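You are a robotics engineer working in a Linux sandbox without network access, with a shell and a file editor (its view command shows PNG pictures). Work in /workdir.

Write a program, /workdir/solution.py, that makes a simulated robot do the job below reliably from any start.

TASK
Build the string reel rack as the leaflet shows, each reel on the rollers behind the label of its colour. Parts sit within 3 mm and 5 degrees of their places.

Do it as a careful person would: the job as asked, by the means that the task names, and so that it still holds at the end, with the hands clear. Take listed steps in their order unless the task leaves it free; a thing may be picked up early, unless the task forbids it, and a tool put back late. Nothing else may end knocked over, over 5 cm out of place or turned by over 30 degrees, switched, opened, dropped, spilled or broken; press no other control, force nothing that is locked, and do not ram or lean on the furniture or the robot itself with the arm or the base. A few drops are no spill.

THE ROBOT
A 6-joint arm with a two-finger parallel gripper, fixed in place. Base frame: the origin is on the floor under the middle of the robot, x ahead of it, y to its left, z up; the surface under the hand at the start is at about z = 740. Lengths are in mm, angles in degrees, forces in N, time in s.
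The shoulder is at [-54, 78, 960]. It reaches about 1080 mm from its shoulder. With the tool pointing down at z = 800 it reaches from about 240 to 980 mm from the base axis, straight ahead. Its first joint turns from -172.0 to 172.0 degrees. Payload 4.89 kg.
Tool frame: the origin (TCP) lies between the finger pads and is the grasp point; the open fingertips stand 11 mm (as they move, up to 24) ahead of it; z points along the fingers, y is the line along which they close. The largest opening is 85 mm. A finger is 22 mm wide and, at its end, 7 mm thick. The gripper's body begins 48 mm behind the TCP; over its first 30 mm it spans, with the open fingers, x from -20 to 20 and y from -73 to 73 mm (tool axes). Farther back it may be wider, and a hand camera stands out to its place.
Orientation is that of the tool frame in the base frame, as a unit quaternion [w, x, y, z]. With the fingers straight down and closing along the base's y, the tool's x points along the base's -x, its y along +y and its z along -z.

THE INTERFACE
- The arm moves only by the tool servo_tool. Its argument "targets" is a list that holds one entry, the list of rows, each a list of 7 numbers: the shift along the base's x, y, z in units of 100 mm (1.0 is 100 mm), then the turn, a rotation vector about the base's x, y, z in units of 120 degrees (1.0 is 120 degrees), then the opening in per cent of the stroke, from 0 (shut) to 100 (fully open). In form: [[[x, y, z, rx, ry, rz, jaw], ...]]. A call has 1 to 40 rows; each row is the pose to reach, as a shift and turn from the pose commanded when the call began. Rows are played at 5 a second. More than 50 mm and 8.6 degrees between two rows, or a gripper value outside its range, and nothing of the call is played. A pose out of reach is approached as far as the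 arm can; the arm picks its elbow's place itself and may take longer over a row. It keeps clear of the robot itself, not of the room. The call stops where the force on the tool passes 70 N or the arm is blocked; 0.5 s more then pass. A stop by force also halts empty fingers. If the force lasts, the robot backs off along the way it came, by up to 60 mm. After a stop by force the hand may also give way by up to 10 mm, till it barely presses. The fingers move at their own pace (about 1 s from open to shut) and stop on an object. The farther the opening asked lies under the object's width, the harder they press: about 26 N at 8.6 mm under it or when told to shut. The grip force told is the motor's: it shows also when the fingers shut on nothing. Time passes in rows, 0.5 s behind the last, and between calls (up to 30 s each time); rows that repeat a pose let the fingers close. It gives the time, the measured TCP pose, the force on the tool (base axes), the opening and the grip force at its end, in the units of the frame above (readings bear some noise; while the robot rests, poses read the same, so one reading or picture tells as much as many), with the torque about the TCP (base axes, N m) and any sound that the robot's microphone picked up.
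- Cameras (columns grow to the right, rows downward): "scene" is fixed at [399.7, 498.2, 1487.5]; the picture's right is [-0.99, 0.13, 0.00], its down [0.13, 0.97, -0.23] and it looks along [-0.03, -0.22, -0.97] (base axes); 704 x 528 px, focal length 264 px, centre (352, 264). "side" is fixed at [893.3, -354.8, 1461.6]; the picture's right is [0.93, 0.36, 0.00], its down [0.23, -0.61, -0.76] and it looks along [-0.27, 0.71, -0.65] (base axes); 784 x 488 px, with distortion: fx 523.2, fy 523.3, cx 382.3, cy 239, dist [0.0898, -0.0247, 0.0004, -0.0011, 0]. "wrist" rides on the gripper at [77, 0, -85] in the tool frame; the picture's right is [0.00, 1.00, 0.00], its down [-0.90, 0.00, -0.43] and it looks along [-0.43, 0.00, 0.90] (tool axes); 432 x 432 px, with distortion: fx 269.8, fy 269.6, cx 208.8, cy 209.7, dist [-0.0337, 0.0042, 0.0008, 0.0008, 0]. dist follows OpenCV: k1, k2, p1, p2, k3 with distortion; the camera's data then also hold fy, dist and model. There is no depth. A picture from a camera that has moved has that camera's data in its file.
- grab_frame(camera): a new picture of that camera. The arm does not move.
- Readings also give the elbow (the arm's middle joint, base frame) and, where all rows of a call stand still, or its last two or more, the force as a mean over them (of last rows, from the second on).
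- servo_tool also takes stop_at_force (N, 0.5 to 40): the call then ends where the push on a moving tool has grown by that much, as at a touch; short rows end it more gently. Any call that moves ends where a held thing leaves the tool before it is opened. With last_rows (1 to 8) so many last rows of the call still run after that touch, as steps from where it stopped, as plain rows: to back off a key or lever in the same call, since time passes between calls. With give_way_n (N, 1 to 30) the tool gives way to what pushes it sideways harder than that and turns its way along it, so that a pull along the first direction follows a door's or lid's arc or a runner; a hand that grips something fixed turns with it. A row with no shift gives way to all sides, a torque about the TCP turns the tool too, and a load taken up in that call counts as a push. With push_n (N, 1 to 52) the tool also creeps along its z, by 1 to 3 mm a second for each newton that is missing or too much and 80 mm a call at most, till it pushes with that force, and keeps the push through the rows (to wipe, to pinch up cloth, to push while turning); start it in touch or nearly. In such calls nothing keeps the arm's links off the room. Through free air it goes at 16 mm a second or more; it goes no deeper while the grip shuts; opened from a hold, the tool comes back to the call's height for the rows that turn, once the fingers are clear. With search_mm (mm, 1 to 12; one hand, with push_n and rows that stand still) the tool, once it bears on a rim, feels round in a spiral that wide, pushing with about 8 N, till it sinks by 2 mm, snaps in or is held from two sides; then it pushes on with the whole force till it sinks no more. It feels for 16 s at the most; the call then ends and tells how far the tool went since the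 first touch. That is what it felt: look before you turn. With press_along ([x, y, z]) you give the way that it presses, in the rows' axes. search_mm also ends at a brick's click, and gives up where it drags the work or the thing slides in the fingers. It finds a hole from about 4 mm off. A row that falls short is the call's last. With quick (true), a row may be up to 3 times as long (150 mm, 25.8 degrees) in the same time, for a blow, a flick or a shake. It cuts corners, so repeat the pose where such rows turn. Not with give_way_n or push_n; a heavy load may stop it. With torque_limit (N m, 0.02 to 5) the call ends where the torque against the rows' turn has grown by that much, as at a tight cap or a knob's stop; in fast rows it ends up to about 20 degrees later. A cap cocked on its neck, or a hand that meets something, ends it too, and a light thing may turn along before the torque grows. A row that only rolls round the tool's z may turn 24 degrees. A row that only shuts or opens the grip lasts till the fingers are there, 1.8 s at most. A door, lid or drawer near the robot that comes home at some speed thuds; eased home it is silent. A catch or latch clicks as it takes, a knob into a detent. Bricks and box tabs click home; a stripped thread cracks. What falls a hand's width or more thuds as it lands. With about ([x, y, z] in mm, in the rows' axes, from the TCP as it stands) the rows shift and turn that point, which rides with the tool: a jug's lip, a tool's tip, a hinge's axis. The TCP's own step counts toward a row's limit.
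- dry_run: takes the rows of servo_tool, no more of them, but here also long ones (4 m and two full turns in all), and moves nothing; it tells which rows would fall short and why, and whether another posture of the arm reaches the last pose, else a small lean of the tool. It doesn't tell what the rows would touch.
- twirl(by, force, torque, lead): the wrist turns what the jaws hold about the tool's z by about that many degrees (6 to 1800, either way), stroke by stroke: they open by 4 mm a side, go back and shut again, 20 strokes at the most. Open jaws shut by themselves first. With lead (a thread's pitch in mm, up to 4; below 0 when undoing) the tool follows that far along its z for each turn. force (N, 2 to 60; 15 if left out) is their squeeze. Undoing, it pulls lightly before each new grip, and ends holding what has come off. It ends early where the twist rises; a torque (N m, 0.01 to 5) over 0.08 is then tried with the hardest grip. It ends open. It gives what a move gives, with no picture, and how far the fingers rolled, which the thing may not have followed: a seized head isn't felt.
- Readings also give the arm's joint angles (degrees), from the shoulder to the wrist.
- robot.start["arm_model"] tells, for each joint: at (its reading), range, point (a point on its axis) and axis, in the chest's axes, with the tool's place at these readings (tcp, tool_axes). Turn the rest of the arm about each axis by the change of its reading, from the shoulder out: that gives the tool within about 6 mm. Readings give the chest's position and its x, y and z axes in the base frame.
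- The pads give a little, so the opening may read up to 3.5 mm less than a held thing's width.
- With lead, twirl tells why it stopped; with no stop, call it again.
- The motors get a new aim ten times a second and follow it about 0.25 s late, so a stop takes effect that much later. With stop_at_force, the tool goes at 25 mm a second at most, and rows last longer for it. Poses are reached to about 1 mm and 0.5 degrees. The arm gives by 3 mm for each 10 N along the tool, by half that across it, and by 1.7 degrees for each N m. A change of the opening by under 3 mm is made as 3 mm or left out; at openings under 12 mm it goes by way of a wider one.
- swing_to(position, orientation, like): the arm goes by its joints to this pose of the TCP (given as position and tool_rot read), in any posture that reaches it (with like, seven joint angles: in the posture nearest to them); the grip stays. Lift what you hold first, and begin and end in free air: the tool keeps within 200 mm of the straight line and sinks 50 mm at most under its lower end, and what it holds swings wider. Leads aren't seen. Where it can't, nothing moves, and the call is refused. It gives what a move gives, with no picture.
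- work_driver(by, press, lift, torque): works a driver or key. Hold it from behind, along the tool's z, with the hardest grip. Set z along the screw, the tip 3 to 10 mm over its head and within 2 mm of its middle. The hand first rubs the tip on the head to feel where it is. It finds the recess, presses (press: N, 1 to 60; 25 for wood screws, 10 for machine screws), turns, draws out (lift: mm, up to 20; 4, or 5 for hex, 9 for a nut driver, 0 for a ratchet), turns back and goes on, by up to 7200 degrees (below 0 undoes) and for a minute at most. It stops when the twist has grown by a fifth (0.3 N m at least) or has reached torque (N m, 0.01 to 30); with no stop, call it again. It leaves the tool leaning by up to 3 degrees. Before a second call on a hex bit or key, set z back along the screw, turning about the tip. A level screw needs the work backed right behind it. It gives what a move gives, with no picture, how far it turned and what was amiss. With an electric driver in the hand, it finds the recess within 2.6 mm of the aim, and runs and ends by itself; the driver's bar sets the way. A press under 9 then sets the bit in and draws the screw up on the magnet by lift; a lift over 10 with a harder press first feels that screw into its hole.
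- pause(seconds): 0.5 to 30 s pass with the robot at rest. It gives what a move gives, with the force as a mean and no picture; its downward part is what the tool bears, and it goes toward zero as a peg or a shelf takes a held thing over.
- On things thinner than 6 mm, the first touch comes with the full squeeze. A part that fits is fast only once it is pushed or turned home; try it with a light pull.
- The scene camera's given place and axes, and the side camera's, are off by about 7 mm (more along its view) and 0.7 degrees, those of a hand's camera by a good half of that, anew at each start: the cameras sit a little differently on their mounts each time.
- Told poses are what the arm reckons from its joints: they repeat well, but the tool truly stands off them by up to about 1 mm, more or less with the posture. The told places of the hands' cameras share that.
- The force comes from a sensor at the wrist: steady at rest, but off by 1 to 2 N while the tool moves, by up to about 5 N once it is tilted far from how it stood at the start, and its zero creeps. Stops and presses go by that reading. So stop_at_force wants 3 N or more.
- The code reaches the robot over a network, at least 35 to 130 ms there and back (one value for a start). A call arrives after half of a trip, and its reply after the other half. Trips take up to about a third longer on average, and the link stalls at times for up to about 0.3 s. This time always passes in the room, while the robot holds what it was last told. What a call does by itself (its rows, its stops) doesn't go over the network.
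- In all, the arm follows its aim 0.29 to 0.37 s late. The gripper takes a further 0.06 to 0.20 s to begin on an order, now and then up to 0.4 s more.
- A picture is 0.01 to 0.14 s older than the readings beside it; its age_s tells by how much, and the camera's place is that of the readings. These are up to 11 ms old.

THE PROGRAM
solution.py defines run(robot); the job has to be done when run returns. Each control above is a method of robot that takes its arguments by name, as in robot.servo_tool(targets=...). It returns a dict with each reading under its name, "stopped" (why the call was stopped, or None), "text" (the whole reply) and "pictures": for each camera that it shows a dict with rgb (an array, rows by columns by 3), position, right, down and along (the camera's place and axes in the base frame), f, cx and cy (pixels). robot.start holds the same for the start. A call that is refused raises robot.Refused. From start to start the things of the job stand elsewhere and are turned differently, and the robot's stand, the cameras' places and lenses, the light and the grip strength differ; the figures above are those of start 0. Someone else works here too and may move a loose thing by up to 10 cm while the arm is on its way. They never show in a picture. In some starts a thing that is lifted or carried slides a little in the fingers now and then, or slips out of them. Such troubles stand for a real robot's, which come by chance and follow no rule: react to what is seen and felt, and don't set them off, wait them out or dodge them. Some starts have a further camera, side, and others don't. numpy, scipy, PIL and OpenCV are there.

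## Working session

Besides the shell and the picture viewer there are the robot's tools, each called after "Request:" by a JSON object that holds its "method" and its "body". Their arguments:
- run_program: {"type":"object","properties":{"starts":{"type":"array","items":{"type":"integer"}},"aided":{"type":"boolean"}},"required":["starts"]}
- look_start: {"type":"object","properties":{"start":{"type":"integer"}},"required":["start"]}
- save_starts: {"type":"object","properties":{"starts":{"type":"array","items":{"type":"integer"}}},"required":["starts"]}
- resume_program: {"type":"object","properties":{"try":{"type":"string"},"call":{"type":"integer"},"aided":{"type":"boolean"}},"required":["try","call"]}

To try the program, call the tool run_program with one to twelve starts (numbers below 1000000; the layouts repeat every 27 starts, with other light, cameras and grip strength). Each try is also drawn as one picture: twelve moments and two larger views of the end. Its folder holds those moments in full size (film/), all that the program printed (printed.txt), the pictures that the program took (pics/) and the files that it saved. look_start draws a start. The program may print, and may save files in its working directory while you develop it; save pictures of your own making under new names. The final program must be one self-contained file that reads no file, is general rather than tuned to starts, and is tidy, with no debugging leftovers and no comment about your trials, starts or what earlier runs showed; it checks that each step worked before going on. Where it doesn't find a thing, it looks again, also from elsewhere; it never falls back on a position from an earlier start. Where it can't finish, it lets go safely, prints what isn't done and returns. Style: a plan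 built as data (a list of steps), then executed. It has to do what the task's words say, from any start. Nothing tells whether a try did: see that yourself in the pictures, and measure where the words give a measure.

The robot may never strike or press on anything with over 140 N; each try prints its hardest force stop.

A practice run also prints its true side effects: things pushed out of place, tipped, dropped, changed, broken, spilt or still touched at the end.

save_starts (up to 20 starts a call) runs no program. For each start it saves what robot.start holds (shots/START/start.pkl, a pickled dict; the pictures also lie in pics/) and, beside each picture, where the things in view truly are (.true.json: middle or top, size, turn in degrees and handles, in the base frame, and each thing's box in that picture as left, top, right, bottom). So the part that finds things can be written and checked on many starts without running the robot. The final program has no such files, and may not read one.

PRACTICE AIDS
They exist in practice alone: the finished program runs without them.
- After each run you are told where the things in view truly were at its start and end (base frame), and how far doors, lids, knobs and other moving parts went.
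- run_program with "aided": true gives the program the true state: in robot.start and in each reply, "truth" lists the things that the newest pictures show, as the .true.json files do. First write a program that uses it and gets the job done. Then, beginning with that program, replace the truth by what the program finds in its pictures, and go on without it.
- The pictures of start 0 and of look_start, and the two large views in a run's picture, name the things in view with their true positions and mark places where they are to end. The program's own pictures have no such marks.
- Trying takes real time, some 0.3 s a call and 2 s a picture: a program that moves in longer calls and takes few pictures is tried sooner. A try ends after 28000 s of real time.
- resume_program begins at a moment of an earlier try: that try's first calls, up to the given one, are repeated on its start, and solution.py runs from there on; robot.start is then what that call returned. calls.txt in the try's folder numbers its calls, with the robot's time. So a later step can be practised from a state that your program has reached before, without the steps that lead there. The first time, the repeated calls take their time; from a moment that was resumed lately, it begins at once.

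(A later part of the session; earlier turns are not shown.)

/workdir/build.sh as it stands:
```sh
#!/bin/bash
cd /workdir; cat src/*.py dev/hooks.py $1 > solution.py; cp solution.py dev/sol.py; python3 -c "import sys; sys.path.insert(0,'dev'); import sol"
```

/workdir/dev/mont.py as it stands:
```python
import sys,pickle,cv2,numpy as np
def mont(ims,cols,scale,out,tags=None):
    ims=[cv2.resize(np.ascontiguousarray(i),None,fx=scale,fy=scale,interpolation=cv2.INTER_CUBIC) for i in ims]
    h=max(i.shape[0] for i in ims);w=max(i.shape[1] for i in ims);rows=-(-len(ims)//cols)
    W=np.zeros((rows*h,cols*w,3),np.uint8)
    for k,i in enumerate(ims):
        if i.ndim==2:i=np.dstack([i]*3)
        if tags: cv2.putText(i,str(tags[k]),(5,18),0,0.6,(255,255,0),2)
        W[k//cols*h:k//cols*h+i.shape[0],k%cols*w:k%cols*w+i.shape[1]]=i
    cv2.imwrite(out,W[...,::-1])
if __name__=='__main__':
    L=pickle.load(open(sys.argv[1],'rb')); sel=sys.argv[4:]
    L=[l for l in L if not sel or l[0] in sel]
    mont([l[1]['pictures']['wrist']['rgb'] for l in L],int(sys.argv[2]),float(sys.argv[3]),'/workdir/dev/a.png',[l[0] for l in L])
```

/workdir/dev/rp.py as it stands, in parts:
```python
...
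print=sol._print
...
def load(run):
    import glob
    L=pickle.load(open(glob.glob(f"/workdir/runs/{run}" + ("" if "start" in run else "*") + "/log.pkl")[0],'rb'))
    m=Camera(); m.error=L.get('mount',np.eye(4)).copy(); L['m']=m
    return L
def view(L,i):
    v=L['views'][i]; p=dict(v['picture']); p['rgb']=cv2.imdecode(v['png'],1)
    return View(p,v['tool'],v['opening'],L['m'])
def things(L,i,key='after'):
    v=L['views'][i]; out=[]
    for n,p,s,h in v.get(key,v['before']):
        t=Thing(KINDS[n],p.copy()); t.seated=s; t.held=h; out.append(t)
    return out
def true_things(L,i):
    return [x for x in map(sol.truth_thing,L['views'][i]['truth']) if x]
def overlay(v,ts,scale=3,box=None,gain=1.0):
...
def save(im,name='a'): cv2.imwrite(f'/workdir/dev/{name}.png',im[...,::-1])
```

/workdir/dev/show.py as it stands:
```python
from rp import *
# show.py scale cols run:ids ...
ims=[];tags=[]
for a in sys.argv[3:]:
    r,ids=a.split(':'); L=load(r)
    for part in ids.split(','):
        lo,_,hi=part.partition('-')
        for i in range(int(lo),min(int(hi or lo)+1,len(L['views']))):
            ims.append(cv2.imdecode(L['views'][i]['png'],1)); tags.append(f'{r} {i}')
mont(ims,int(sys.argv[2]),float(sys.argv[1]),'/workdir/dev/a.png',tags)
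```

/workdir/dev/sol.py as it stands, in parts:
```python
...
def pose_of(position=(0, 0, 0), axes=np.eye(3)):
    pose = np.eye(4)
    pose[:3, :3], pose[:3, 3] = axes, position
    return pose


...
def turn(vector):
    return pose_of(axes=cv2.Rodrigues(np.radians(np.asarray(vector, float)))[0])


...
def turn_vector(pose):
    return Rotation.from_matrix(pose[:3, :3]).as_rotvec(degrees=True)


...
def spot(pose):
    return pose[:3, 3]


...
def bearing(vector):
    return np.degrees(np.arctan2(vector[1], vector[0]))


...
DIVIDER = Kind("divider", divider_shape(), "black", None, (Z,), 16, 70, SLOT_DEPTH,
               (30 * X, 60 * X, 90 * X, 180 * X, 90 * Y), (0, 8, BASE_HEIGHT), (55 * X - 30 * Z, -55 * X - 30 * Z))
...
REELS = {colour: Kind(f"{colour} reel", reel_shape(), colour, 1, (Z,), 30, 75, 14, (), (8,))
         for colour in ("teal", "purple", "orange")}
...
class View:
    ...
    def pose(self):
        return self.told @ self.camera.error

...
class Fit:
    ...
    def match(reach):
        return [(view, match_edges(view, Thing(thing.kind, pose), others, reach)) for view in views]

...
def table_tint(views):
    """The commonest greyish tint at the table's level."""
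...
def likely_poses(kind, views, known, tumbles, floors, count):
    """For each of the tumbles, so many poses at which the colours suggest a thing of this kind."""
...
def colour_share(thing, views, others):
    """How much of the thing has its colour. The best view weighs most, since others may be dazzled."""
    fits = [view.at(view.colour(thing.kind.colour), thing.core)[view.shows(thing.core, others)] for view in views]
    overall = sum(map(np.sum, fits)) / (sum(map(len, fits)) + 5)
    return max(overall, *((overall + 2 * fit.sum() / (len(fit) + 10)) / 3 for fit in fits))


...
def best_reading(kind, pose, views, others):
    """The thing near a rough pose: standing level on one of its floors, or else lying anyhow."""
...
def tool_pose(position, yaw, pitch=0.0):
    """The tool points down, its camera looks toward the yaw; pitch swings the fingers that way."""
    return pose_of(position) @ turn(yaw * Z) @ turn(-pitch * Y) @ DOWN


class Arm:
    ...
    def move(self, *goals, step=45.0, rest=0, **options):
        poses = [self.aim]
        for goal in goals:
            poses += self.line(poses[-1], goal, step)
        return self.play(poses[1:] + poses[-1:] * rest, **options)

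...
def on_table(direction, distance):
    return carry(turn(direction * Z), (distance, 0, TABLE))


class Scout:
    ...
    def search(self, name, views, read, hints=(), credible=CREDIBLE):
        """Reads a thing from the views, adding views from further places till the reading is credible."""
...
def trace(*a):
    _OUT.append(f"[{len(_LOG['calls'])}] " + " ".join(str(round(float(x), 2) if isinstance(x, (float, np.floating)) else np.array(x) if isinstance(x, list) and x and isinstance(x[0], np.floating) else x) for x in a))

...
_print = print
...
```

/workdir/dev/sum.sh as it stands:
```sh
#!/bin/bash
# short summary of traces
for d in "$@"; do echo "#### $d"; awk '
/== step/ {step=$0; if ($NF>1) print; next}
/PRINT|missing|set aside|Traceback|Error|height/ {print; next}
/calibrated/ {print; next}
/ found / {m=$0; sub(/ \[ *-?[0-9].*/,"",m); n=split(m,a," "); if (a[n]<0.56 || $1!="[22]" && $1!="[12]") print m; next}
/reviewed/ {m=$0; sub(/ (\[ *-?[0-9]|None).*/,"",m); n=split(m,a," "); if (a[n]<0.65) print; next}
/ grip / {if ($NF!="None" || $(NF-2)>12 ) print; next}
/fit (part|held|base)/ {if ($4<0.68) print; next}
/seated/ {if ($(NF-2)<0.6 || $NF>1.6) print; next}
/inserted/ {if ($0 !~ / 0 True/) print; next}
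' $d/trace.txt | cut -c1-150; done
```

```bash
cd /workdir/runs; ../dev/sum.sh 013_start9 | head -40; ../dev/sum.sh 013_start15 | head -24;  grep -h "true.*w 0.0" 013_start1[02]/trace.txt | head; for r in 9 15 14 5; do grep -n "view" 013_start$r/trace.txt | awk -v c=$(grep "staged drop" 013_start$r/trace.txt | tail -1 | awk -F'[][]' '{print $2}') -F'[][ ]' '$2>c {print $2,$NF; n++; if(n>2) exit}' | tr '\n' ' '; echo; done
```

```text
#### 013_start9
[12] found base 0.53
[12] calibrated [0.94 0.77] [ 2.71  1.21 -3.58] [0.16 0.27 0.29]
[22] calibrated [0.97 0.74] [ 1.3   0.35 -4.31] [-0.01  0.32  0.35]
[29] PRINT STAGED late-divider
[32] PRINT divider into slot 1: staged drop
[41] found base 0.79
[41] found divider 0.72
[41] == step divider into slot 1 2
[69] fit held 0.61 109 [-2.12  0.17  1.19] [-0.01 -1.22  0.09] centre [-2.73 -0.12 27.55]
[83] seated? divider into slot 2 0.16 132 1.33
[89] found base 0.92
[89] seated? divider into slot 2 0.2 333 0.9
[89] reviewed divider 0.0 [-0.31 -1.82 -2.04]
[89] missing divider 0.23
[95] found divider 0.7
[95] == step divider into slot 2 2
[118] seated? divider into slot 2 0.25 132 0.59
[124] found base 0.91
[124] seated? divider into slot 2 0.3 333 1.34
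[124] reviewed divider 0.0 [-0.16 -1.68 -2.05]
[124] missing divider 0.24
[130] missing divider 0.28
[136] missing divider 0.28
[142] missing divider 0.28
[148] missing divider 0.27
[154] missing divider 0.26
[160] missing divider 0.19
[166] missing divider 0.23
[172] missing divider 0.28
[178] missing divider 0.4
[178] PRINT divider into slot 2: the divider is not to be found
[185] missing divider 0.35
[191] missing divider 0.32
[197] missing divider 0.31
[203] missing divider 0.31
[209] missing divider 0.24
[215] missing divider 0.14
[221] missing divider 0.23
[227] missing divider 0.35
#### 013_start15
[12] calibrated [0.91 0.7 ] [-0.02  1.69 -1.42] [ 0.31  0.22 -0.22]
[22] calibrated [0.96 0.74] [ 0.81  0.54 -1.93] [ 0.12  0.43 -0.37]
[29] PRINT STAGED late-divider
[32] PRINT divider into slot 1: staged drop
[41] found base 0.8
[41] missing divider 0.34
[47] missing divider 0.34
[53] missing divider 0.36
[59] missing divider 0.35
[65] missing divider 0.34
[71] missing divider 0.38
[77] missing divider 0.18
[83] found divider 0.55
[83] == step divider into slot 1 2
[92] fit held 0.64 108 [-0.65  0.04  0.6 ] [-0.01 -0.    0.13] centre [-0.98 -0.39 26.95]
[104] fit held 0.11 94 [-0.34  0.04 -2.13] [ 0.01 -0.    0.  ] centre [-1.33 -0.34 24.82]
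[107] fit held 0.23 100 [-0.09  0.12 -4.12] [0.01 0.   0.08] centre [-1.07 -0.27 22.83]
[116] inserted divider 1 True before [  1.27   0.53 -17.41] after [ 2.05  1.06 -6.11] [-0.2  0.7  1.3]
[117] fit held 0.14 91 [-0.21  0.03 -4.01] [ 0.   -0.    0.02] centre [-1.19 -0.36 22.94]
[120] fit held 0.26 106 [-0.57  0.06  1.54] [ 0.   -0.    0.05] centre [-1.55 -0.33 28.49]
[129] inserted divider 2 True before [ -0.09  -0.57 -16.81] after [ 1.03  0.55 -6.1 ] [-0.8  1.   2. ]
[130] fit held 0.16 91 [-0.02  0.04 -4.01] [ 0.   -0.    0.02] centre [-1.01 -0.35 22.95]
[133] fit held 0.22 108 [ 0.17  0.06 -2.2 ] [0.02 0.   0.05] centre [-0.81 -0.33 24.76]
[79]    true black divider [492.0, 731.0, 756.0] -96.0 90 in tool [ -5.6 -36.7 255.8] w 0.0
37 13 39 14 41 15 
37 13 39 14 41 15 
141 37 143 38 145 39 
256 66 258 67 260 68 
```

```bash
cd /workdir/dev; python3 show.py 1 4 013_start9:13-15,25 013_start15:13-15,38 013_start14:37-39,41 013_start5:66-69; cd ../runs; grep "true" 013_start9/trace.txt | sed -n 2,5p | cut -c1-90;  grep "found divider" 013_start9/trace.txt | sed -n 5p;  grep "true" 013_start15/trace.txt | sed -n 2,4p| cut -c1-90; grep "found divider" 013_start15/trace.txt | sed -n 5p; ../dev/sum.sh 013_start14 | sed -n 5,12p;  ../dev/sum.sh 013_start5 | grep -A22 mid-bar
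```

```text
cwd /workdir/dev
[30]    true black divider [598.0, 293.0, 1022.0] 116.0 0 in tool [ 0.9  0.5 27.2] w 16.0
[31]    true black divider [592.0, 300.0, 770.0] 100.0 90 in tool [  2.9   8.5 279.3] w 24
[47]    true black divider [366.0, 817.0, 840.0] -52.0 0 in tool [ 0.7  0.6 26. ] w 16.0
[49]    true black divider [621.0, 262.0, 835.0] -68.0 0 in tool [ 0.1  0.3 26.1] w 16.0
[41] found divider 0.72 [593.33 299.95 770.01] [  18.53 -118.07 -117.22]
[30]    true black divider [744.0, 296.0, 1014.0] 123.0 0 in tool [-1.  -0.1 27. ] w 16.1
[31]    true black divider [751.0, 289.0, 770.0] 124.0 90 in tool [ -2.2  -9.  271.1] w 24
[89]    true black divider [485.0, 624.0, 848.0] 59.0 0 in tool [ 0.1  0.1 26.2] w 16.1
[83] found divider 0.55 [751.48 287.78 768.76] [  33.83 -107.43 -107.21]
[22] found roller 0.55
[22] found roller 0.51
[75] grip divider [546.71 518.65 778.  ] [-4.6   0.   25.64] lean 20.0 30 None
[84] fit held 0.66 85 [ 0.13 -0.03  1.05] [-0.05 -0.    0.12] centre [ 3.85 -0.05 25.86]
[133] PRINT STAGED mid-reel
[136] PRINT teal reel behind its label: staged drop
[145] found base 0.78
[145] seated? divider into slot 3 0.54 252 0.49
[248] PRINT STAGED mid-bar
[251] PRINT top bar onto the uprights: staged drop
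[260] found base 0.7
[260] seated? upright onto pin 2 0.38 369 2.12
[260] reviewed upright 0.34 [-1.48  1.31 -0.4 ]
[260] found upright 0.51
[260] found top bar 0.52
[260] == step upright onto pin 2 2
[262] fit part 0.65 125 [ 0.75 -0.28  0.01] [-0.    0.   -0.02]
[267] fit held 0.64 107 [0.01 0.18 0.42] [0.47 0.13 0.  ] centre [ 0.76 -0.16 59.35]
[279] height 24.56
[286] inserted upright 1 True before [ -1.65   0.3  -28.92] after [ -1.51   0.35 -24.52] [ 0.2 -0.2  0.8]
[287] height 24.8
[299] inserted upright 2 True before [ -3.29   0.97 -28.36] after [ -2.8    0.95 -24.39] [0.5 0.  0.8]
[300] height 24.86
[308] inserted upright 3 True before [ -2.15   0.51 -28.18] after [ -2.     1.06 -24.47] [-0.1 -0.1  1. ]
[309] height 24.81
[318] inserted upright 4 True before [ -4.39  -0.9  -28.32] after [ -4.08  -0.7  -24.63] [ 0.5 -0.3  0.9]
[319] height 25.01
[328] inserted upright 5 True before [ -5.05   0.89 -28.57] after [ -3.83   1.04 -24.32] [ 0.5 -0.2  0.9]
[329] height 25.19
[335] inserted upright 6 True before [ -5.26  -0.7  -28.15] after [ -4.51  -0.57 -24.63] [ 0.1 -0.1  0.4]
[336] height 25.35
```

View /workdir/dev/a.png

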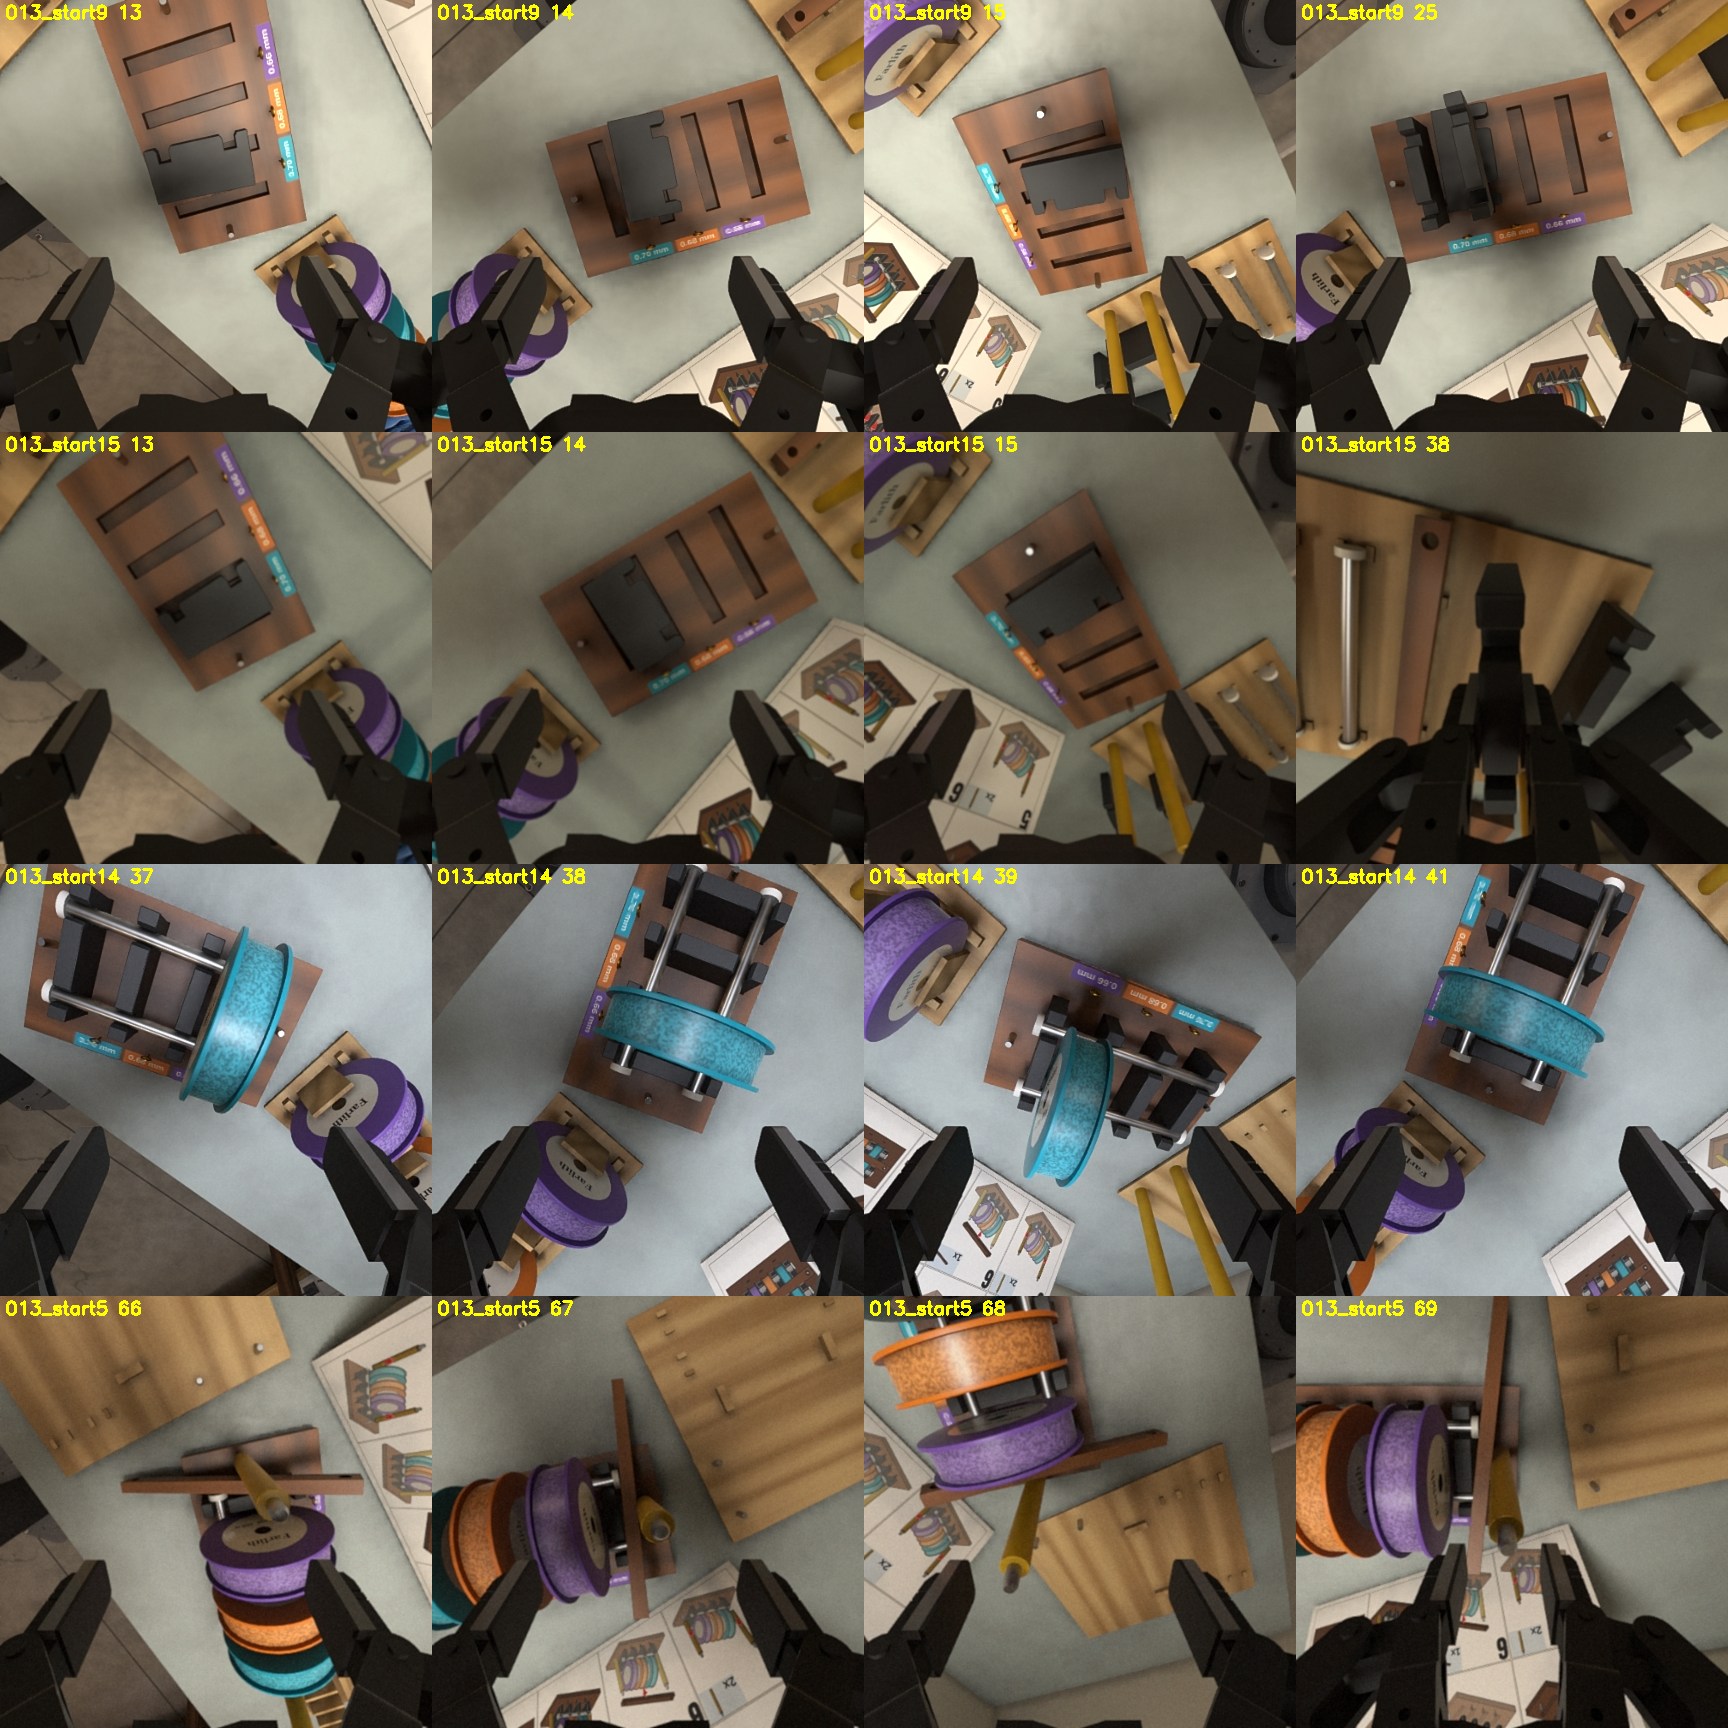

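```bash
cd /workdir/dev; cat > slips.py <<'E'
import glob,re,sys
for d in sorted(sum([glob.glob(f'../runs/{a}*') for a in sys.argv[1:]],[])):
    out=[];cur=None
    for l in open(d+'/trace.txt'):
        m=re.match(r'\[\d+\] grip ([a-z ]+) ',l)
        if m: cur=[m.group(1).split()[-1][:2],0.0,'']; out.append(cur)
        m=re.match(r'\[\d+\] fit held ([\d.]+) \d+ \[([^\]]*)\]',l)
        if m and cur and float(m.group(1))>0.4 and not cur[2]: cur[1]+=float(m.group(2).split()[2])
        if cur and 'inserted' in l: cur[2]+='.' 
        if cur and 'PRINT' in l and ('left the tool' in l or 'slipped' in l or 'slid' in l): cur[2]+='!OUT'
    print(d[8:],' '.join(f"{k}{'' if abs(s)<2 else round(s)}{t if t!='.' else ''}" for k,s,t in out)[:130])
E
python3 slips.py 011 012 013; cat > t.py <<'E'
from rp import *
L=load('013_start14'); L['m'].tint=table_tint([view(L,i) for i in range(6)])
vs=[view(L,i) for i in (37,38,39)]; ts=things(L,39,'before'); k=REELS['teal']
T=[t for t in true_things(L,39) if t.kind is k][0]
print(T.centre,best_reading(k,T.pose,vs,ts).merit, colour_share(T,vs,ts))
for p in likely_poses(k,vs,ts,[0*X],range(0,80,6),4):
    r=best_reading(k,p,vs,ts); print(spot(p),turn_vector(p),r.merit)
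L=load('013_start15'); L['m'].tint=table_tint([view(L,i) for i in range(6)])
vs=[view(L,i) for i in (13,14,15)]; ts=things(L,15,'before'); k=DIVIDER
p=pose_of([751,289,770])@turn([33.83,-107.43,-107.21]); r=best_reading(k,p,vs,ts); print(r.merit,colour_share(r.thing,vs,ts))
save(np.vstack([np.hstack([overlay(v,[r.thing],1.5,gain=1.5) for v in vs]),np.hstack([cv2.resize(np.dstack([v.colour('black')*255]*3).astype(np.uint8),None,fx=1.5,fy=1.5) for v in vs])]))
E
python3 t.py
```

```text
011_start0 di di di di... ro4 ro re-4 re-3 re up up..............
012_start11 di di di di4 ro ba-2 ro re6 re re up up ba
012_start17 di di di di di di ro ro re re re up up ba
012_start3 di di di di ro ro re re re up up ba
012_start6 di di!OUT di6 di!OUT di di di di di di ro ro re re14 re6 up up ba2
013_start1 di di di di di ro ro ro re re re up.............. up up ba.............. ba
013_start10 di di!OUT di di-3 di di di di up di ro ro re re re up up28 ba
013_start12 di!OUT di di!OUT di di di di3 di di ro ro re4 re2 re4 up3..... up..... ba..
013_start13 di.... di7 di di2 ro ro ro re re-4 re up up ba
013_start14 di di di di ro ro re
013_start15 di di.............. di.............. di.............. di........
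013_start2 di di di di di ro ro-5 ro re re re up up up ba ba
013_start4 di di di di ro ro ro re re re up up ba ba
013_start5 di di4 di di ro ro ro re re4 re up up ba up..............
013_start7 di di di di ro ro ro ro re re re up up ba ba
013_start8 di di di di ro ro re re re re up up up ba
013_start9 di di3 di di
cwd /workdir/dev
[735. 250. 855.] 0.752278029123942 0.9517401
[736. 250. 848.] [ 0.    0.   69.85] 0.409964858162571
[730. 250. 836.] [ 0.    0.   87.31] 0.24466683460757477
[730. 232. 866.] [ 0.    0.   69.85] 0.1987648599650249
[724. 244. 830.] [  0.     0.   104.78] 0.1831301436337029
0.3368608113275756 0.9485741
```

View /workdir/dev/a.png

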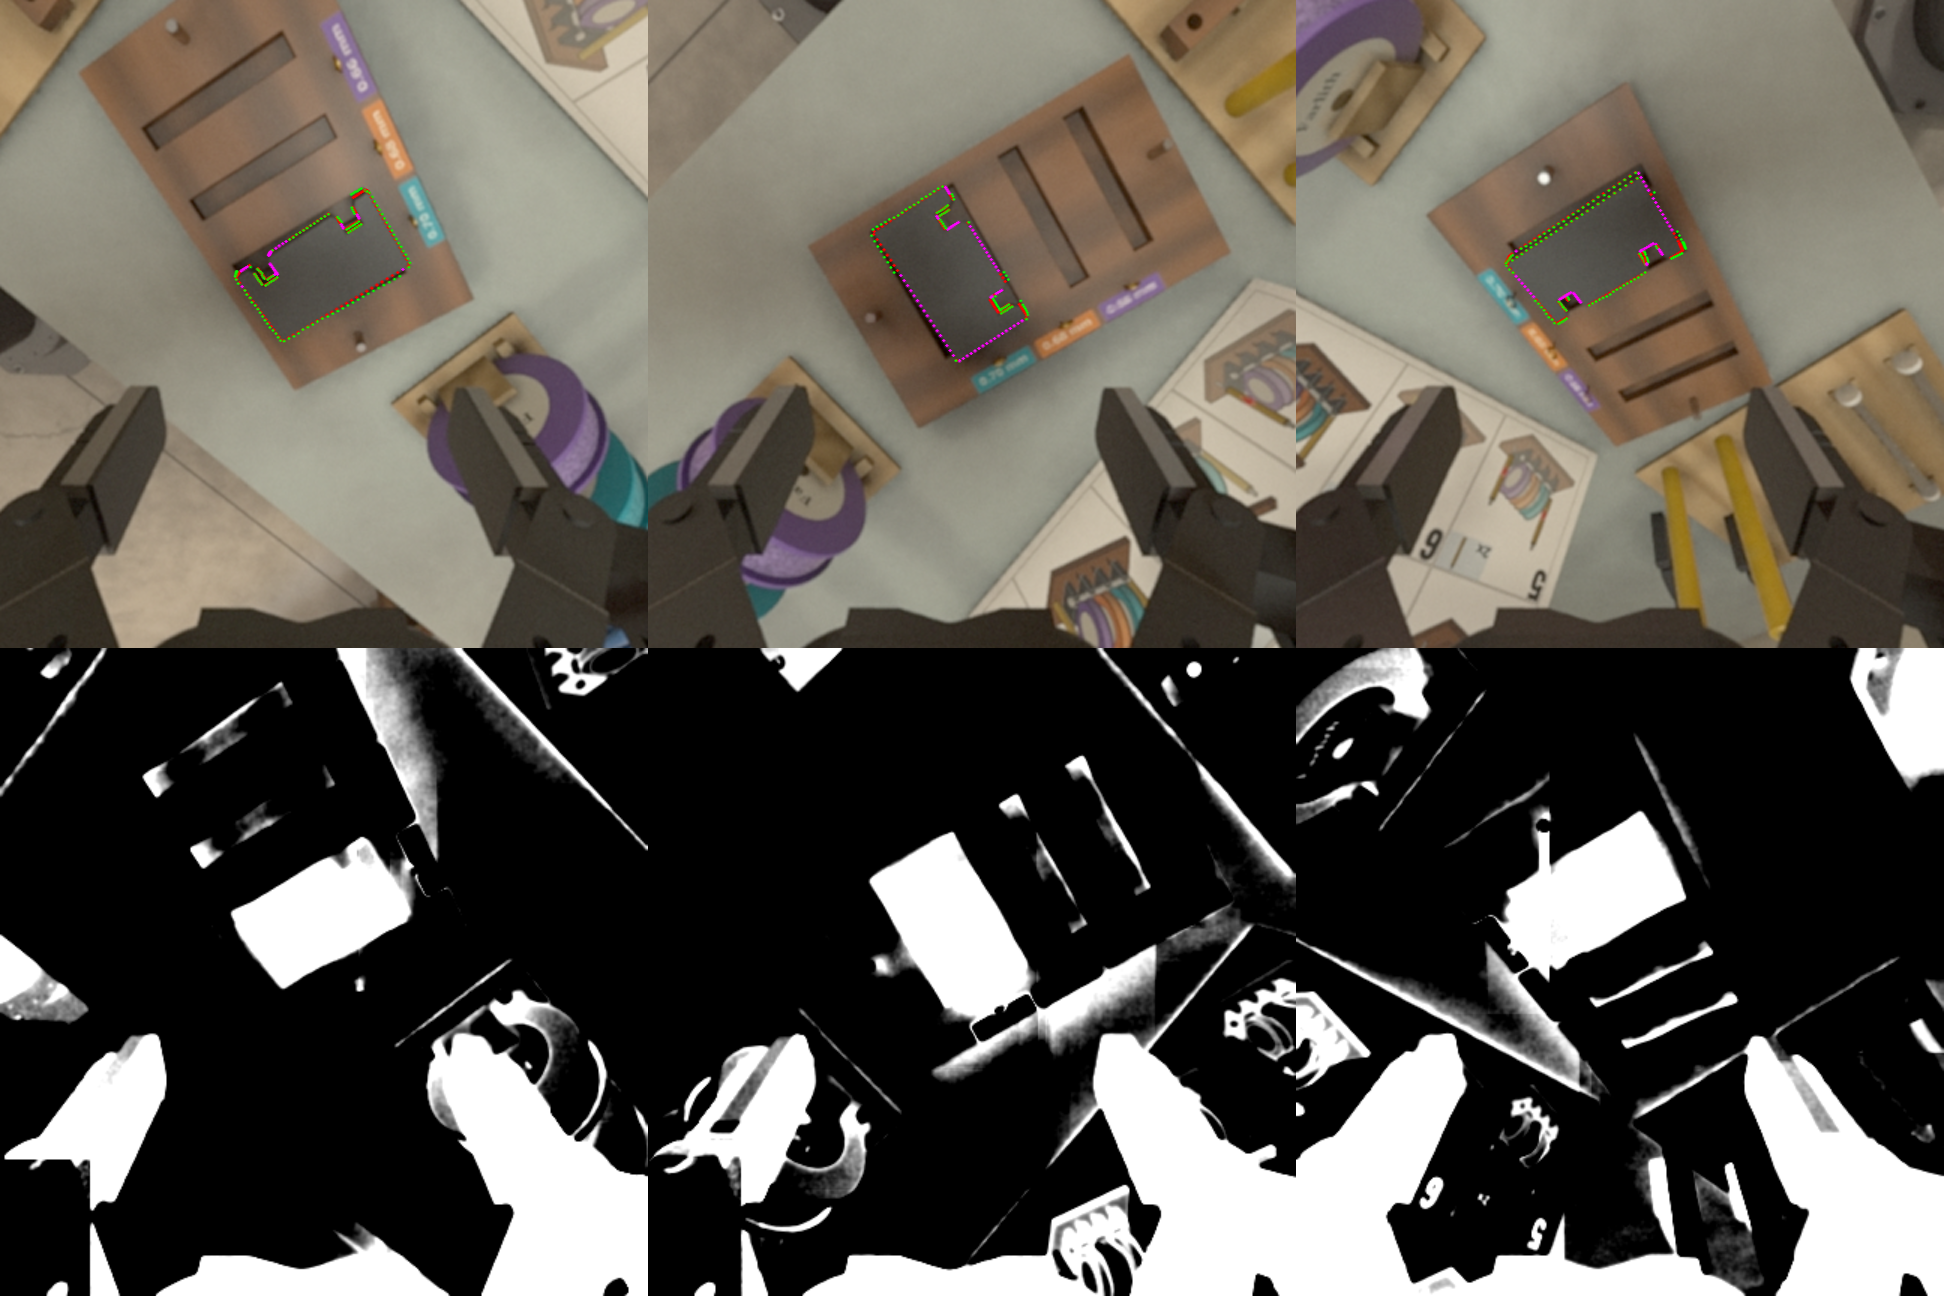

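```bash
cd /workdir/dev; cat > t.py <<'E'
import pickle,glob,numpy as np,re
for d in sorted(glob.glob('../runs/009*')+glob.glob('../runs/01*')):
    L=pickle.load(open(d+'/log.pkl','rb')); n=0; held=False
    for i,(name,kw,r) in enumerate(L['calls']):
        if name!='servo_tool': continue
        rows=kw['targets'][0]
        if rows[-1][6]==0 and not held and r['grip_width']>5: held=True; n+=1; t0=r['time_s']; p0=np.array(r['position']); w=r['grip_width']; gf=r['grasp_force']
        if held and (r['grip_width']<5):
            print(d[8:],'pick',n,'w',w,'F',gf,'t',round(r['time_s']),'since',round(r['time_s']-t0,1),'moved',(np.array(r['position'])-p0).round(),(r['stopped'] or '')[:18],'of',len(rows)); held=False
        if rows[-1][6]>0: held=False
E
python3 t.py; grep -v "settle\|view \|choice" ../runs/013_start10/trace.txt | grep -A9 "upright onto pin 2 1" | cut -c1-130
```

```text
010_start13 pick 2 w 16.0 F 43.6 t 67 since 1.4 moved [-0.  0. 51.] stopped in row 5:  of 6
010_start16 pick 4 w 16.0 F 26.3 t 124 since 1.8 moved [-0. -0. 69.] stopped in row 6:  of 6
010_start23 pick 4 w 16.0 F 20.7 t 124 since 2.2 moved [-0. -0. 70.] stopped in row 6:  of 6
010_start24 pick 2 w 16.1 F 19.7 t 76 since 4.4 moved [  36. -111.  240.] stopped in row 8:  of 24
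010_start24 pick 13 w 24.0 F 20.5 t 385 since 3.3 moved [ -0.  -0. 231.] stopped in row 5:  of 16
012_start6 pick 2 w 16.0 F 30.7 t 125 since 7.4 moved [ 154. -282.  232.] stopped in row 25: of 34
012_start6 pick 4 w 16.0 F 30.6 t 190 since 3.8 moved [  4. -13. 240.] stopped in row 6:  of 35
013_start10 pick 2 w 16.1 F 31.7 t 216 since 3.9 moved [ -5.  -8. 206.] stopped in row 4:  of 26
013_start12 pick 1 w 15.8 F 39.2 t 89 since 2.1 moved [ 0.  0. 70.] stopped in row 7:  of 7
013_start12 pick 3 w 15.8 F 39.9 t 161 since 1.7 moved [-0. -0. 69.] stopped in row 6:  of 7
[332] == step upright onto pin 2 1
[332] grip upright [601.75 590.99 839.5 ] [ -0.    -0.   150.34] lean 0.0 34 None
[334] fit part 0.94 140 [-0.33  0.18  0.  ] [ 0.   -0.    0.01]
[337] gripped 19.9 [0.  0.4 1.1] [-0.03 -0.32 -0.04]
[338]    true yellow upright [602.0, 591.0, 910.0] -47.0 0 in tool [-0.7 -0.  57.7] w 19.9
[339] fit held 0.85 106 [-0.    0.2  -0.59] [-0.09  0.   -0.  ] centre [-0.15  0.27 58.21]
[340]    true yellow upright [570.0, 385.0, 1029.0] -98.0 0 in tool [ 0.3  0.5 85.4] w 19.7
[341] fit held 0.86 118 [-0.17 -0.18 29.06] [ 0.06 -0.03  0.  ] centre [-0.35  0.04 87.27]
[341] fit base 0.76 119 [-0.85 -0.15  0.  ] [-0.   -0.    0.15]
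[342]    true yellow upright [571.0, 384.0, 1058.0] -98.0 0 in tool [-0.1 -0.5 84.9] w 19.7
```

```bash
cd /workdir/runs; grep -v "settle\|view \|choice\|TEXT" 013_start10/trace.txt | awk -F'[][]' '$2>28 && $2<250' | grep "PRINT\|grip \|found\|missing\|set aside\|true.*w \(85\|0.0\|24\|30\)\|fit part" | cut -c1-140
```

```text
[34] missing teal reel 0.0
[40] missing teal reel 0.0
[46] missing teal reel 0.0
[52] found teal reel 0.72 [901.5  166.74 808.  ] [  -0.      0.   -134.83]
[52] found purple reel 0.66 [855.25 219.17 808.  ] [   0.    -0.  -135.1]
[52] found orange reel 0.71 [951.23 117.24 808.11] [  -0.02   -0.   -135.17]
[52] found top bar 0.81 [426.25 580.4  763.  ] [  0.     0.   -46.71]
[52] found divider 0.76 [539.17 613.85 778.  ] [   0.      0.   -136.82]
[52] found divider 0.82 [473.7  768.57 778.  ] [  -0.      0.   -153.36]
[52] found divider 0.95 [600.23 708.72 770.  ] [ -0.    -0.   140.78]
[52] found divider 0.72 [443.51 683.35 778.  ] [ 0.    0.   40.02]
[52] found roller 0.6 [344.07 503.11 758.  ] [  0.    -0.   133.33]
[52] found roller 0.58 [384.1 540.8 758. ] [  0.    -0.   133.35]
[52] grip divider [443.51 683.35 778.  ] [ 0.    0.   26.45] lean 0.0 30 None
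[54] fit part 0.75 158 [-0.1   0.24  0.  ] [ 0.   -0.   -0.27]
[59] PRINT STAGED early-divider
[61]    true black divider [548.0, 567.0, 778.0] 143.0 0 in tool [-17.7  -2.9 247.3] w 24.5
[62] PRINT divider into slot 1: staged drop
[71] found divider 0.71 [547.5  567.02 778.  ] [  -0.      0.   -127.22]
[71] found roller 0.58 [383.83 540.62 758.  ] [  0.    -0.   133.37]
[71] grip divider [473.   769.36 778.  ] [ 0.    0.   26.45] lean 0.0 30 None
[73] fit part 0.95 156 [-0.22  0.85 -0.  ] [-0.   -0.    0.27]
[79]    true black divider [492.0, 731.0, 756.0] -96.0 90 in tool [ -5.6 -36.7 255.8] w 0.0
[79] PRINT divider into slot 1: stopped in row 4: the held thing left the tool; the commanded pose is now the measured one
[88] found divider 0.73 [491.58 730.78 756.9 ] [88.92 21.15 20.23]
[88] found divider 0.56 [539.39 613.49 778.  ] [   0.      0.   -136.78]
[88] found roller 0.58 [384.01 540.61 758.  ] [ -0.     0.   133.41]
[88] found roller 0.57 [343.93 503.02 758.  ] [  0.    -0.   133.58]
[88] grip divider [600.16 708.39 770.  ] [-0.    0.   26.45] lean 0.0 30 None
[90] fit part 0.84 158 [ 0.15 -0.31  0.  ] [ 0.    0.   -0.05]
[106] grip divider [539.39 613.49 778.  ] [13.66 -0.   26.25] lean 10.0 20 None
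[108] fit part 0.93 158 [-0.27 -0.7   0.  ] [0.   0.   0.17]
[127] grip divider [491.58 730.78 756.9 ] [-3.5  17.26 -0.14] lean 36.59 74 [-1.  0.  0.]
[129] fit part 0.52 141 [-0.36 -0.02 -0.11] [ 0.   -0.11  0.  ]
[129] PRINT divider into slot 3: the divider is not where it was
[136] found roller 0.58 [384.16 540.47 758.  ] [  0.    -0.   133.49]
[136] grip divider [491.73 730.9  757.28] [-3.5  17.26 -0.2 ] lean 36.76 74 [-1.  0.  0.]
[138] fit part 0.49 141 [-0.72 -0.02 -0.33] [ 0.   -0.38  0.01]
[144] set aside [720. 120. 740.] 240
[156] grip divider [720.41 120.48 795.31] [-23.29  -0.01  19.29] lean 44.93 30 [0. 0. 1.]
[158] fit part 0.86 146 [ 0.02 -0.37  0.33] [-0.23  0.    0.01]
[164] set aside [660. 150. 740.] 320
[176] grip divider [658.99 150.45 770.01] [-0.    0.   26.45] lean 0.0 30 None
[178] fit part 0.96 158 [-0.47 -0.59 -0.01] [ 0.   -0.   -0.06]
[192] grip upright [551.27 542.82 839.5 ] [  0.    -0.   150.34] lean 0.0 34 None
[194] fit part 0.84 120 [ 0.01 -0.3  -0.  ] [ 0. -0.  0.]
[200] set aside [720. 120. 740.] 0
[212] grip divider [548.04 566.97 778.  ] [ 4.6   0.   25.64] lean 20.0 30 None
[214] fit part 0.87 144 [ 0.2  -0.57  0.  ] [-0.    0.   -0.11]
[228] grip roller [343.93 503.02 758.  ] [-3.  0. 17.] lean 0.0 26 None
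[230] fit part 0.86 159 [-0.44  0.21  0.01] [-0.  -0.  -0.3]
[245] grip roller [384.16 540.47 758.  ] [-3.  0. 17.] lean 0.0 26 None
[247] fit part 0.78 158 [-0.22  0.31  0.  ] [ 0.   -0.   -0.23]
```

```bash
cd /workdir/dev; grep -h "tall\|missing" ../runs/013_start10/trace.txt | head -15; grep -c "missing" ../runs/01[23]*/trace.txt | tr '\n' ' ' | sed 's#../runs/##g;s#/trace.txt##g'; grep "\[12\] tall" ../runs/01[23]*/trace.txt | awk '{m=$0; sub(/ (\[ *-?[0-9]+\..*|None)$/,"",m); n=split(m,a," "); if (a[n]<0.55) print m}'; python3 show.py 0.9 4 013_start10:0-11
```

```text
[12] tall leaflet 0.78 [896.84 530.36 874.15]
[12] tall upright 0.83 [550.43 543.27 839.5 ]
[12] tall upright 0.82 [601.29 591.23 839.5 ]
[12] tall teal reel 0.0 None
[12] tall purple reel 0.0 None
[12] tall orange reel 0.0 None
[22] tall leaflet 0.79 [897.61 530.1  874.15]
[22] tall upright 0.83 [551.08 542.78 839.5 ]
[22] tall upright 0.83 [601.88 590.75 839.5 ]
[22] tall teal reel 0.0 None
[22] tall purple reel 0.44 [850.12 223.54 808.  ]
[22] tall orange reel 0.0 None
[22] missing teal reel 0.0
[28] missing teal reel 0.0
[34] missing teal reel 0.0
012_start11:0 012_start17:0 012_start3:0 012_start6:0 013_start1:8 013_start10:5 013_start12:0 013_start13:0 013_start14:9 013_start15:30 013_start2:1 013_start4:1 013_start5:18 013_start7:0 013_start8:0 013_start9:20 ../runs/012_start3/trace.txt:[12] tall teal reel 0.52
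../runs/013_start1/trace.txt:[12] tall leaflet 0.33
../runs/013_start1/trace.txt:[12] tall orange reel 0.32
../runs/013_start10/trace.txt:[12] tall teal reel 0.0
../runs/013_start10/trace.txt:[12] tall purple reel 0.0
../runs/013_start10/trace.txt:[12] tall orange reel 0.0
../runs/013_start5/trace.txt:[12] tall teal reel 0.5
../runs/013_start5/trace.txt:[12] tall orange reel 0.53
../runs/013_start8/trace.txt:[12] tall teal reel 0.49
../runs/013_start9/trace.txt:[12] tall leaflet 0.31
cwd /workdir/dev
```

View /workdir/dev/a.png

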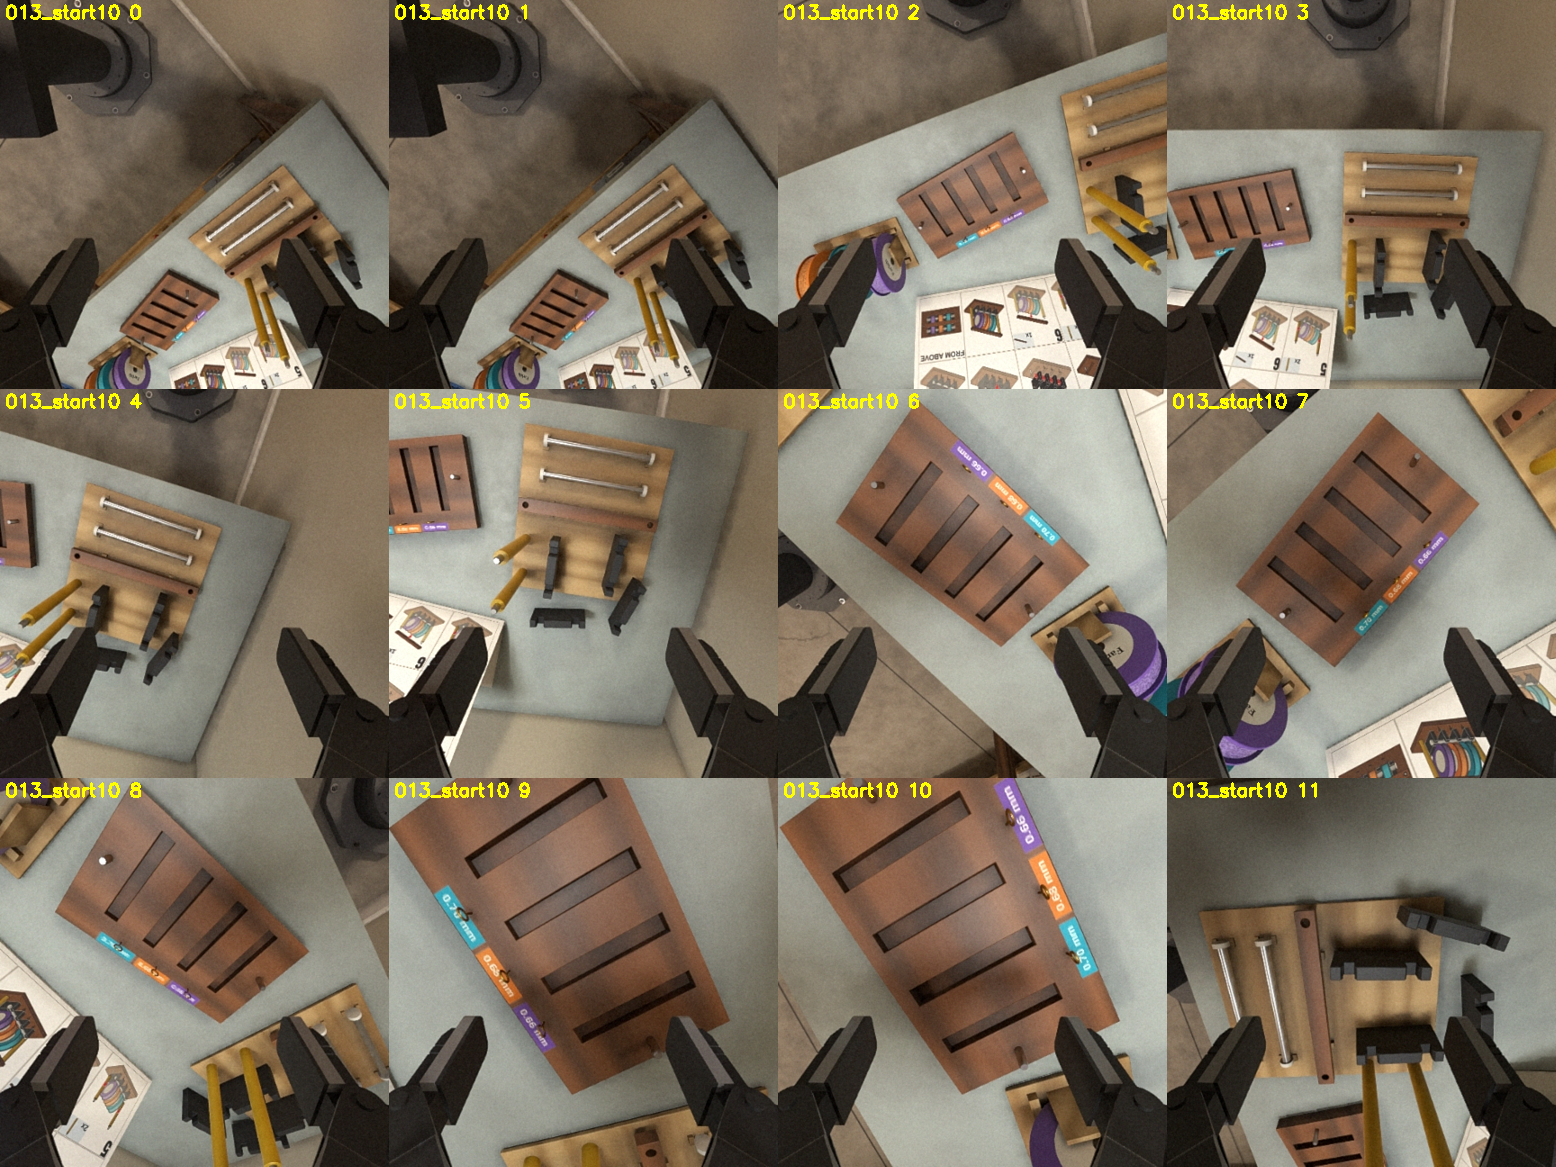

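```bash
cd /workdir/dev; head -8 ../runs/013_start10/trace.txt | cut -c1-400; cat > t.py <<'E'
from rp import *
import glob
L=load('013_start10')
print(L['start']['position'],L['start']['tool_rot'],L['start']['joint angles'])
for n,kw,r in L['calls'][:6:2]: print(len(kw['targets'][0]),kw['targets'][0][-1],r['position'],r['tool_rot'],r['joint angles'],r['stopped'],r['time_s'])
for n in range(27):
    s=pickle.load(open(f'../shots/{n}/start.pkl','rb')); print(n,s['position'],s['joint angles']) if n%3==1 else 0
E
python3 t.py; grep -h TEXT ../runs/01[123]*/trace.txt | grep -v "as much as was asked" | cut -d' ' -f2- | sed 's/[0-9]\+/N/g' | cut -c1-220 | sort | uniq -c | sort -rn | head
```

```text
[1] TEXT ["out of reach, approached as far as the arm can: row 4 (row 4: the arm would meet the robot's body; short by 30.0 mm and 0.0 degrees)"]
[2] view 0
[3] TEXT ["out of reach, approached as far as the arm can: row 2 (row 2: the arm would meet the robot's body; short by 38.0 mm and 1.0 degrees)"]
[4] view 1
[6] view 2
[8] view 3
[10] view 4
[12] view 5
cwd /workdir/dev
[105.4, 421.9, 1097.8] [0.0, 0.001, 1.0, 0.0] [65.4, -11.9, 0.0, 107.2, 95.3, 90.0, 65.5]
26 [6.628, -5.573, 0.422, 0.006, 0.066, -0.082, 100.0] [142.8, 390.1, 1139.8] [-0.005, 0.004, 1.0, 0.0] [58.1, -15.8, 0.0, 103.8, 87.7, 89.5, 58.6] None 1.5
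20 [6.098, -2.843, 0.002, -0.004, 0.062, 0.07, 100.0] [143.7, 390.0, 1139.8] [-0.004, 0.005, 1.0, 0.0] [58.0, -15.8, 0.0, 103.8, 87.7, 89.6, 58.6] None 2.7
15 [4.363, -1.195, 0.002, -0.013, 0.062, 0.213, 100.0] [580.6, 270.3, 1140.3] [-0.069, -0.217, 0.974, -0.016] [14.9, 15.8, 0.0, 70.6, 78.4, 91.5, -10.1] None 6.4
1 [106.4, 463.9, 1060.2] [67.6, -5.0, 0.0, 107.0, 102.0, 90.0, 67.6]
4 [215.7, 540.9, 1041.1] [60.1, 9.1, 0.0, 95.2, 104.2, 90.0, 60.1]
7 [523.5, 353.7, 1064.1] [24.0, 11.1, 0.0, 89.3, 100.4, 90.0, 24.0]
10 [105.4, 421.9, 1097.8] [65.4, -11.9, 0.0, 107.2, 95.3, 90.0, 65.5]
13 [97.2, 538.7, 1088.4] [71.7, 4.6, 0.0, 93.2, 97.8, 90.0, 71.7]
16 [425.5, 380.0, 1101.0] [31.4, 2.7, 0.0, 93.4, 96.1, 90.0, 31.4]
19 [61.8, 556.8, 1050.1] [75.9, 8.0, 0.0, 95.1, 103.1, 90.1, 76.2]
22 [331.2, 485.6, 1098.5] [46.8, 6.7, 0.0, 89.4, 96.1, 90.0, 46.8]
25 [485.2, -63.3, 1007.6] [-26.6, -8.2, 0.0, 117.8, 109.5, 90.0, -26.7]
      7 TEXT ['heard: thud']
      3 TEXT ['heard: thud', 'stopped in row N: the held thing left the tool; the commanded pose is now the measured one']
      2 TEXT ['stopped in row N: the held thing left the tool; the commanded pose is now the measured one']
      2 TEXT ["out of reach, approached as far as the arm can: row N (row N: the arm would meet the robot's body; short by N.N mm and N.N degrees)"]
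```

```bash
cd /workdir; cat > dev/probe.py <<'E'


def run(robot):
    import re
    arm = Arm(robot)
    b0 = bearing(spot(arm.pose))
    arm.move(pose_of(on_table(b0, 680) + 400 * Z, arm.pose[:3, :3]))
    first = True
    for b in (80, 70, 60, 45, 30, 10, -10):
        arm.move(turn(b * Z) @ tool_pose((650, 0, 1140), 0)) if b < 75 else None
        out = []
        for z in (780, 900, 1020, 1140, 1260):
            poses = [turn(b * Z) @ tool_pose((r, 0, z), 0) for r in range(650, 240, -15)]
            rows = [np.round([*(spot(p) - spot(arm.aim)) / 100, *turn_vector(p @ inv(arm.aim)) / 120, 100], 3).tolist() for p in poses]
            t = robot.dry_run(targets=[rows])["text"]
            m = re.search(r"row (\d+): ([a-z' ]+)", t)
            if first and m: _print(t[:300]); first = False
            out.append(f"{z}:{650 - 15 * (int(m.group(1)) - 1)}({m.group(2)[-6:]})" if m else f"{z}:ok")
        _print(b, *out)
E
./build.sh dev/probe.py
```

```text
(no output)
```

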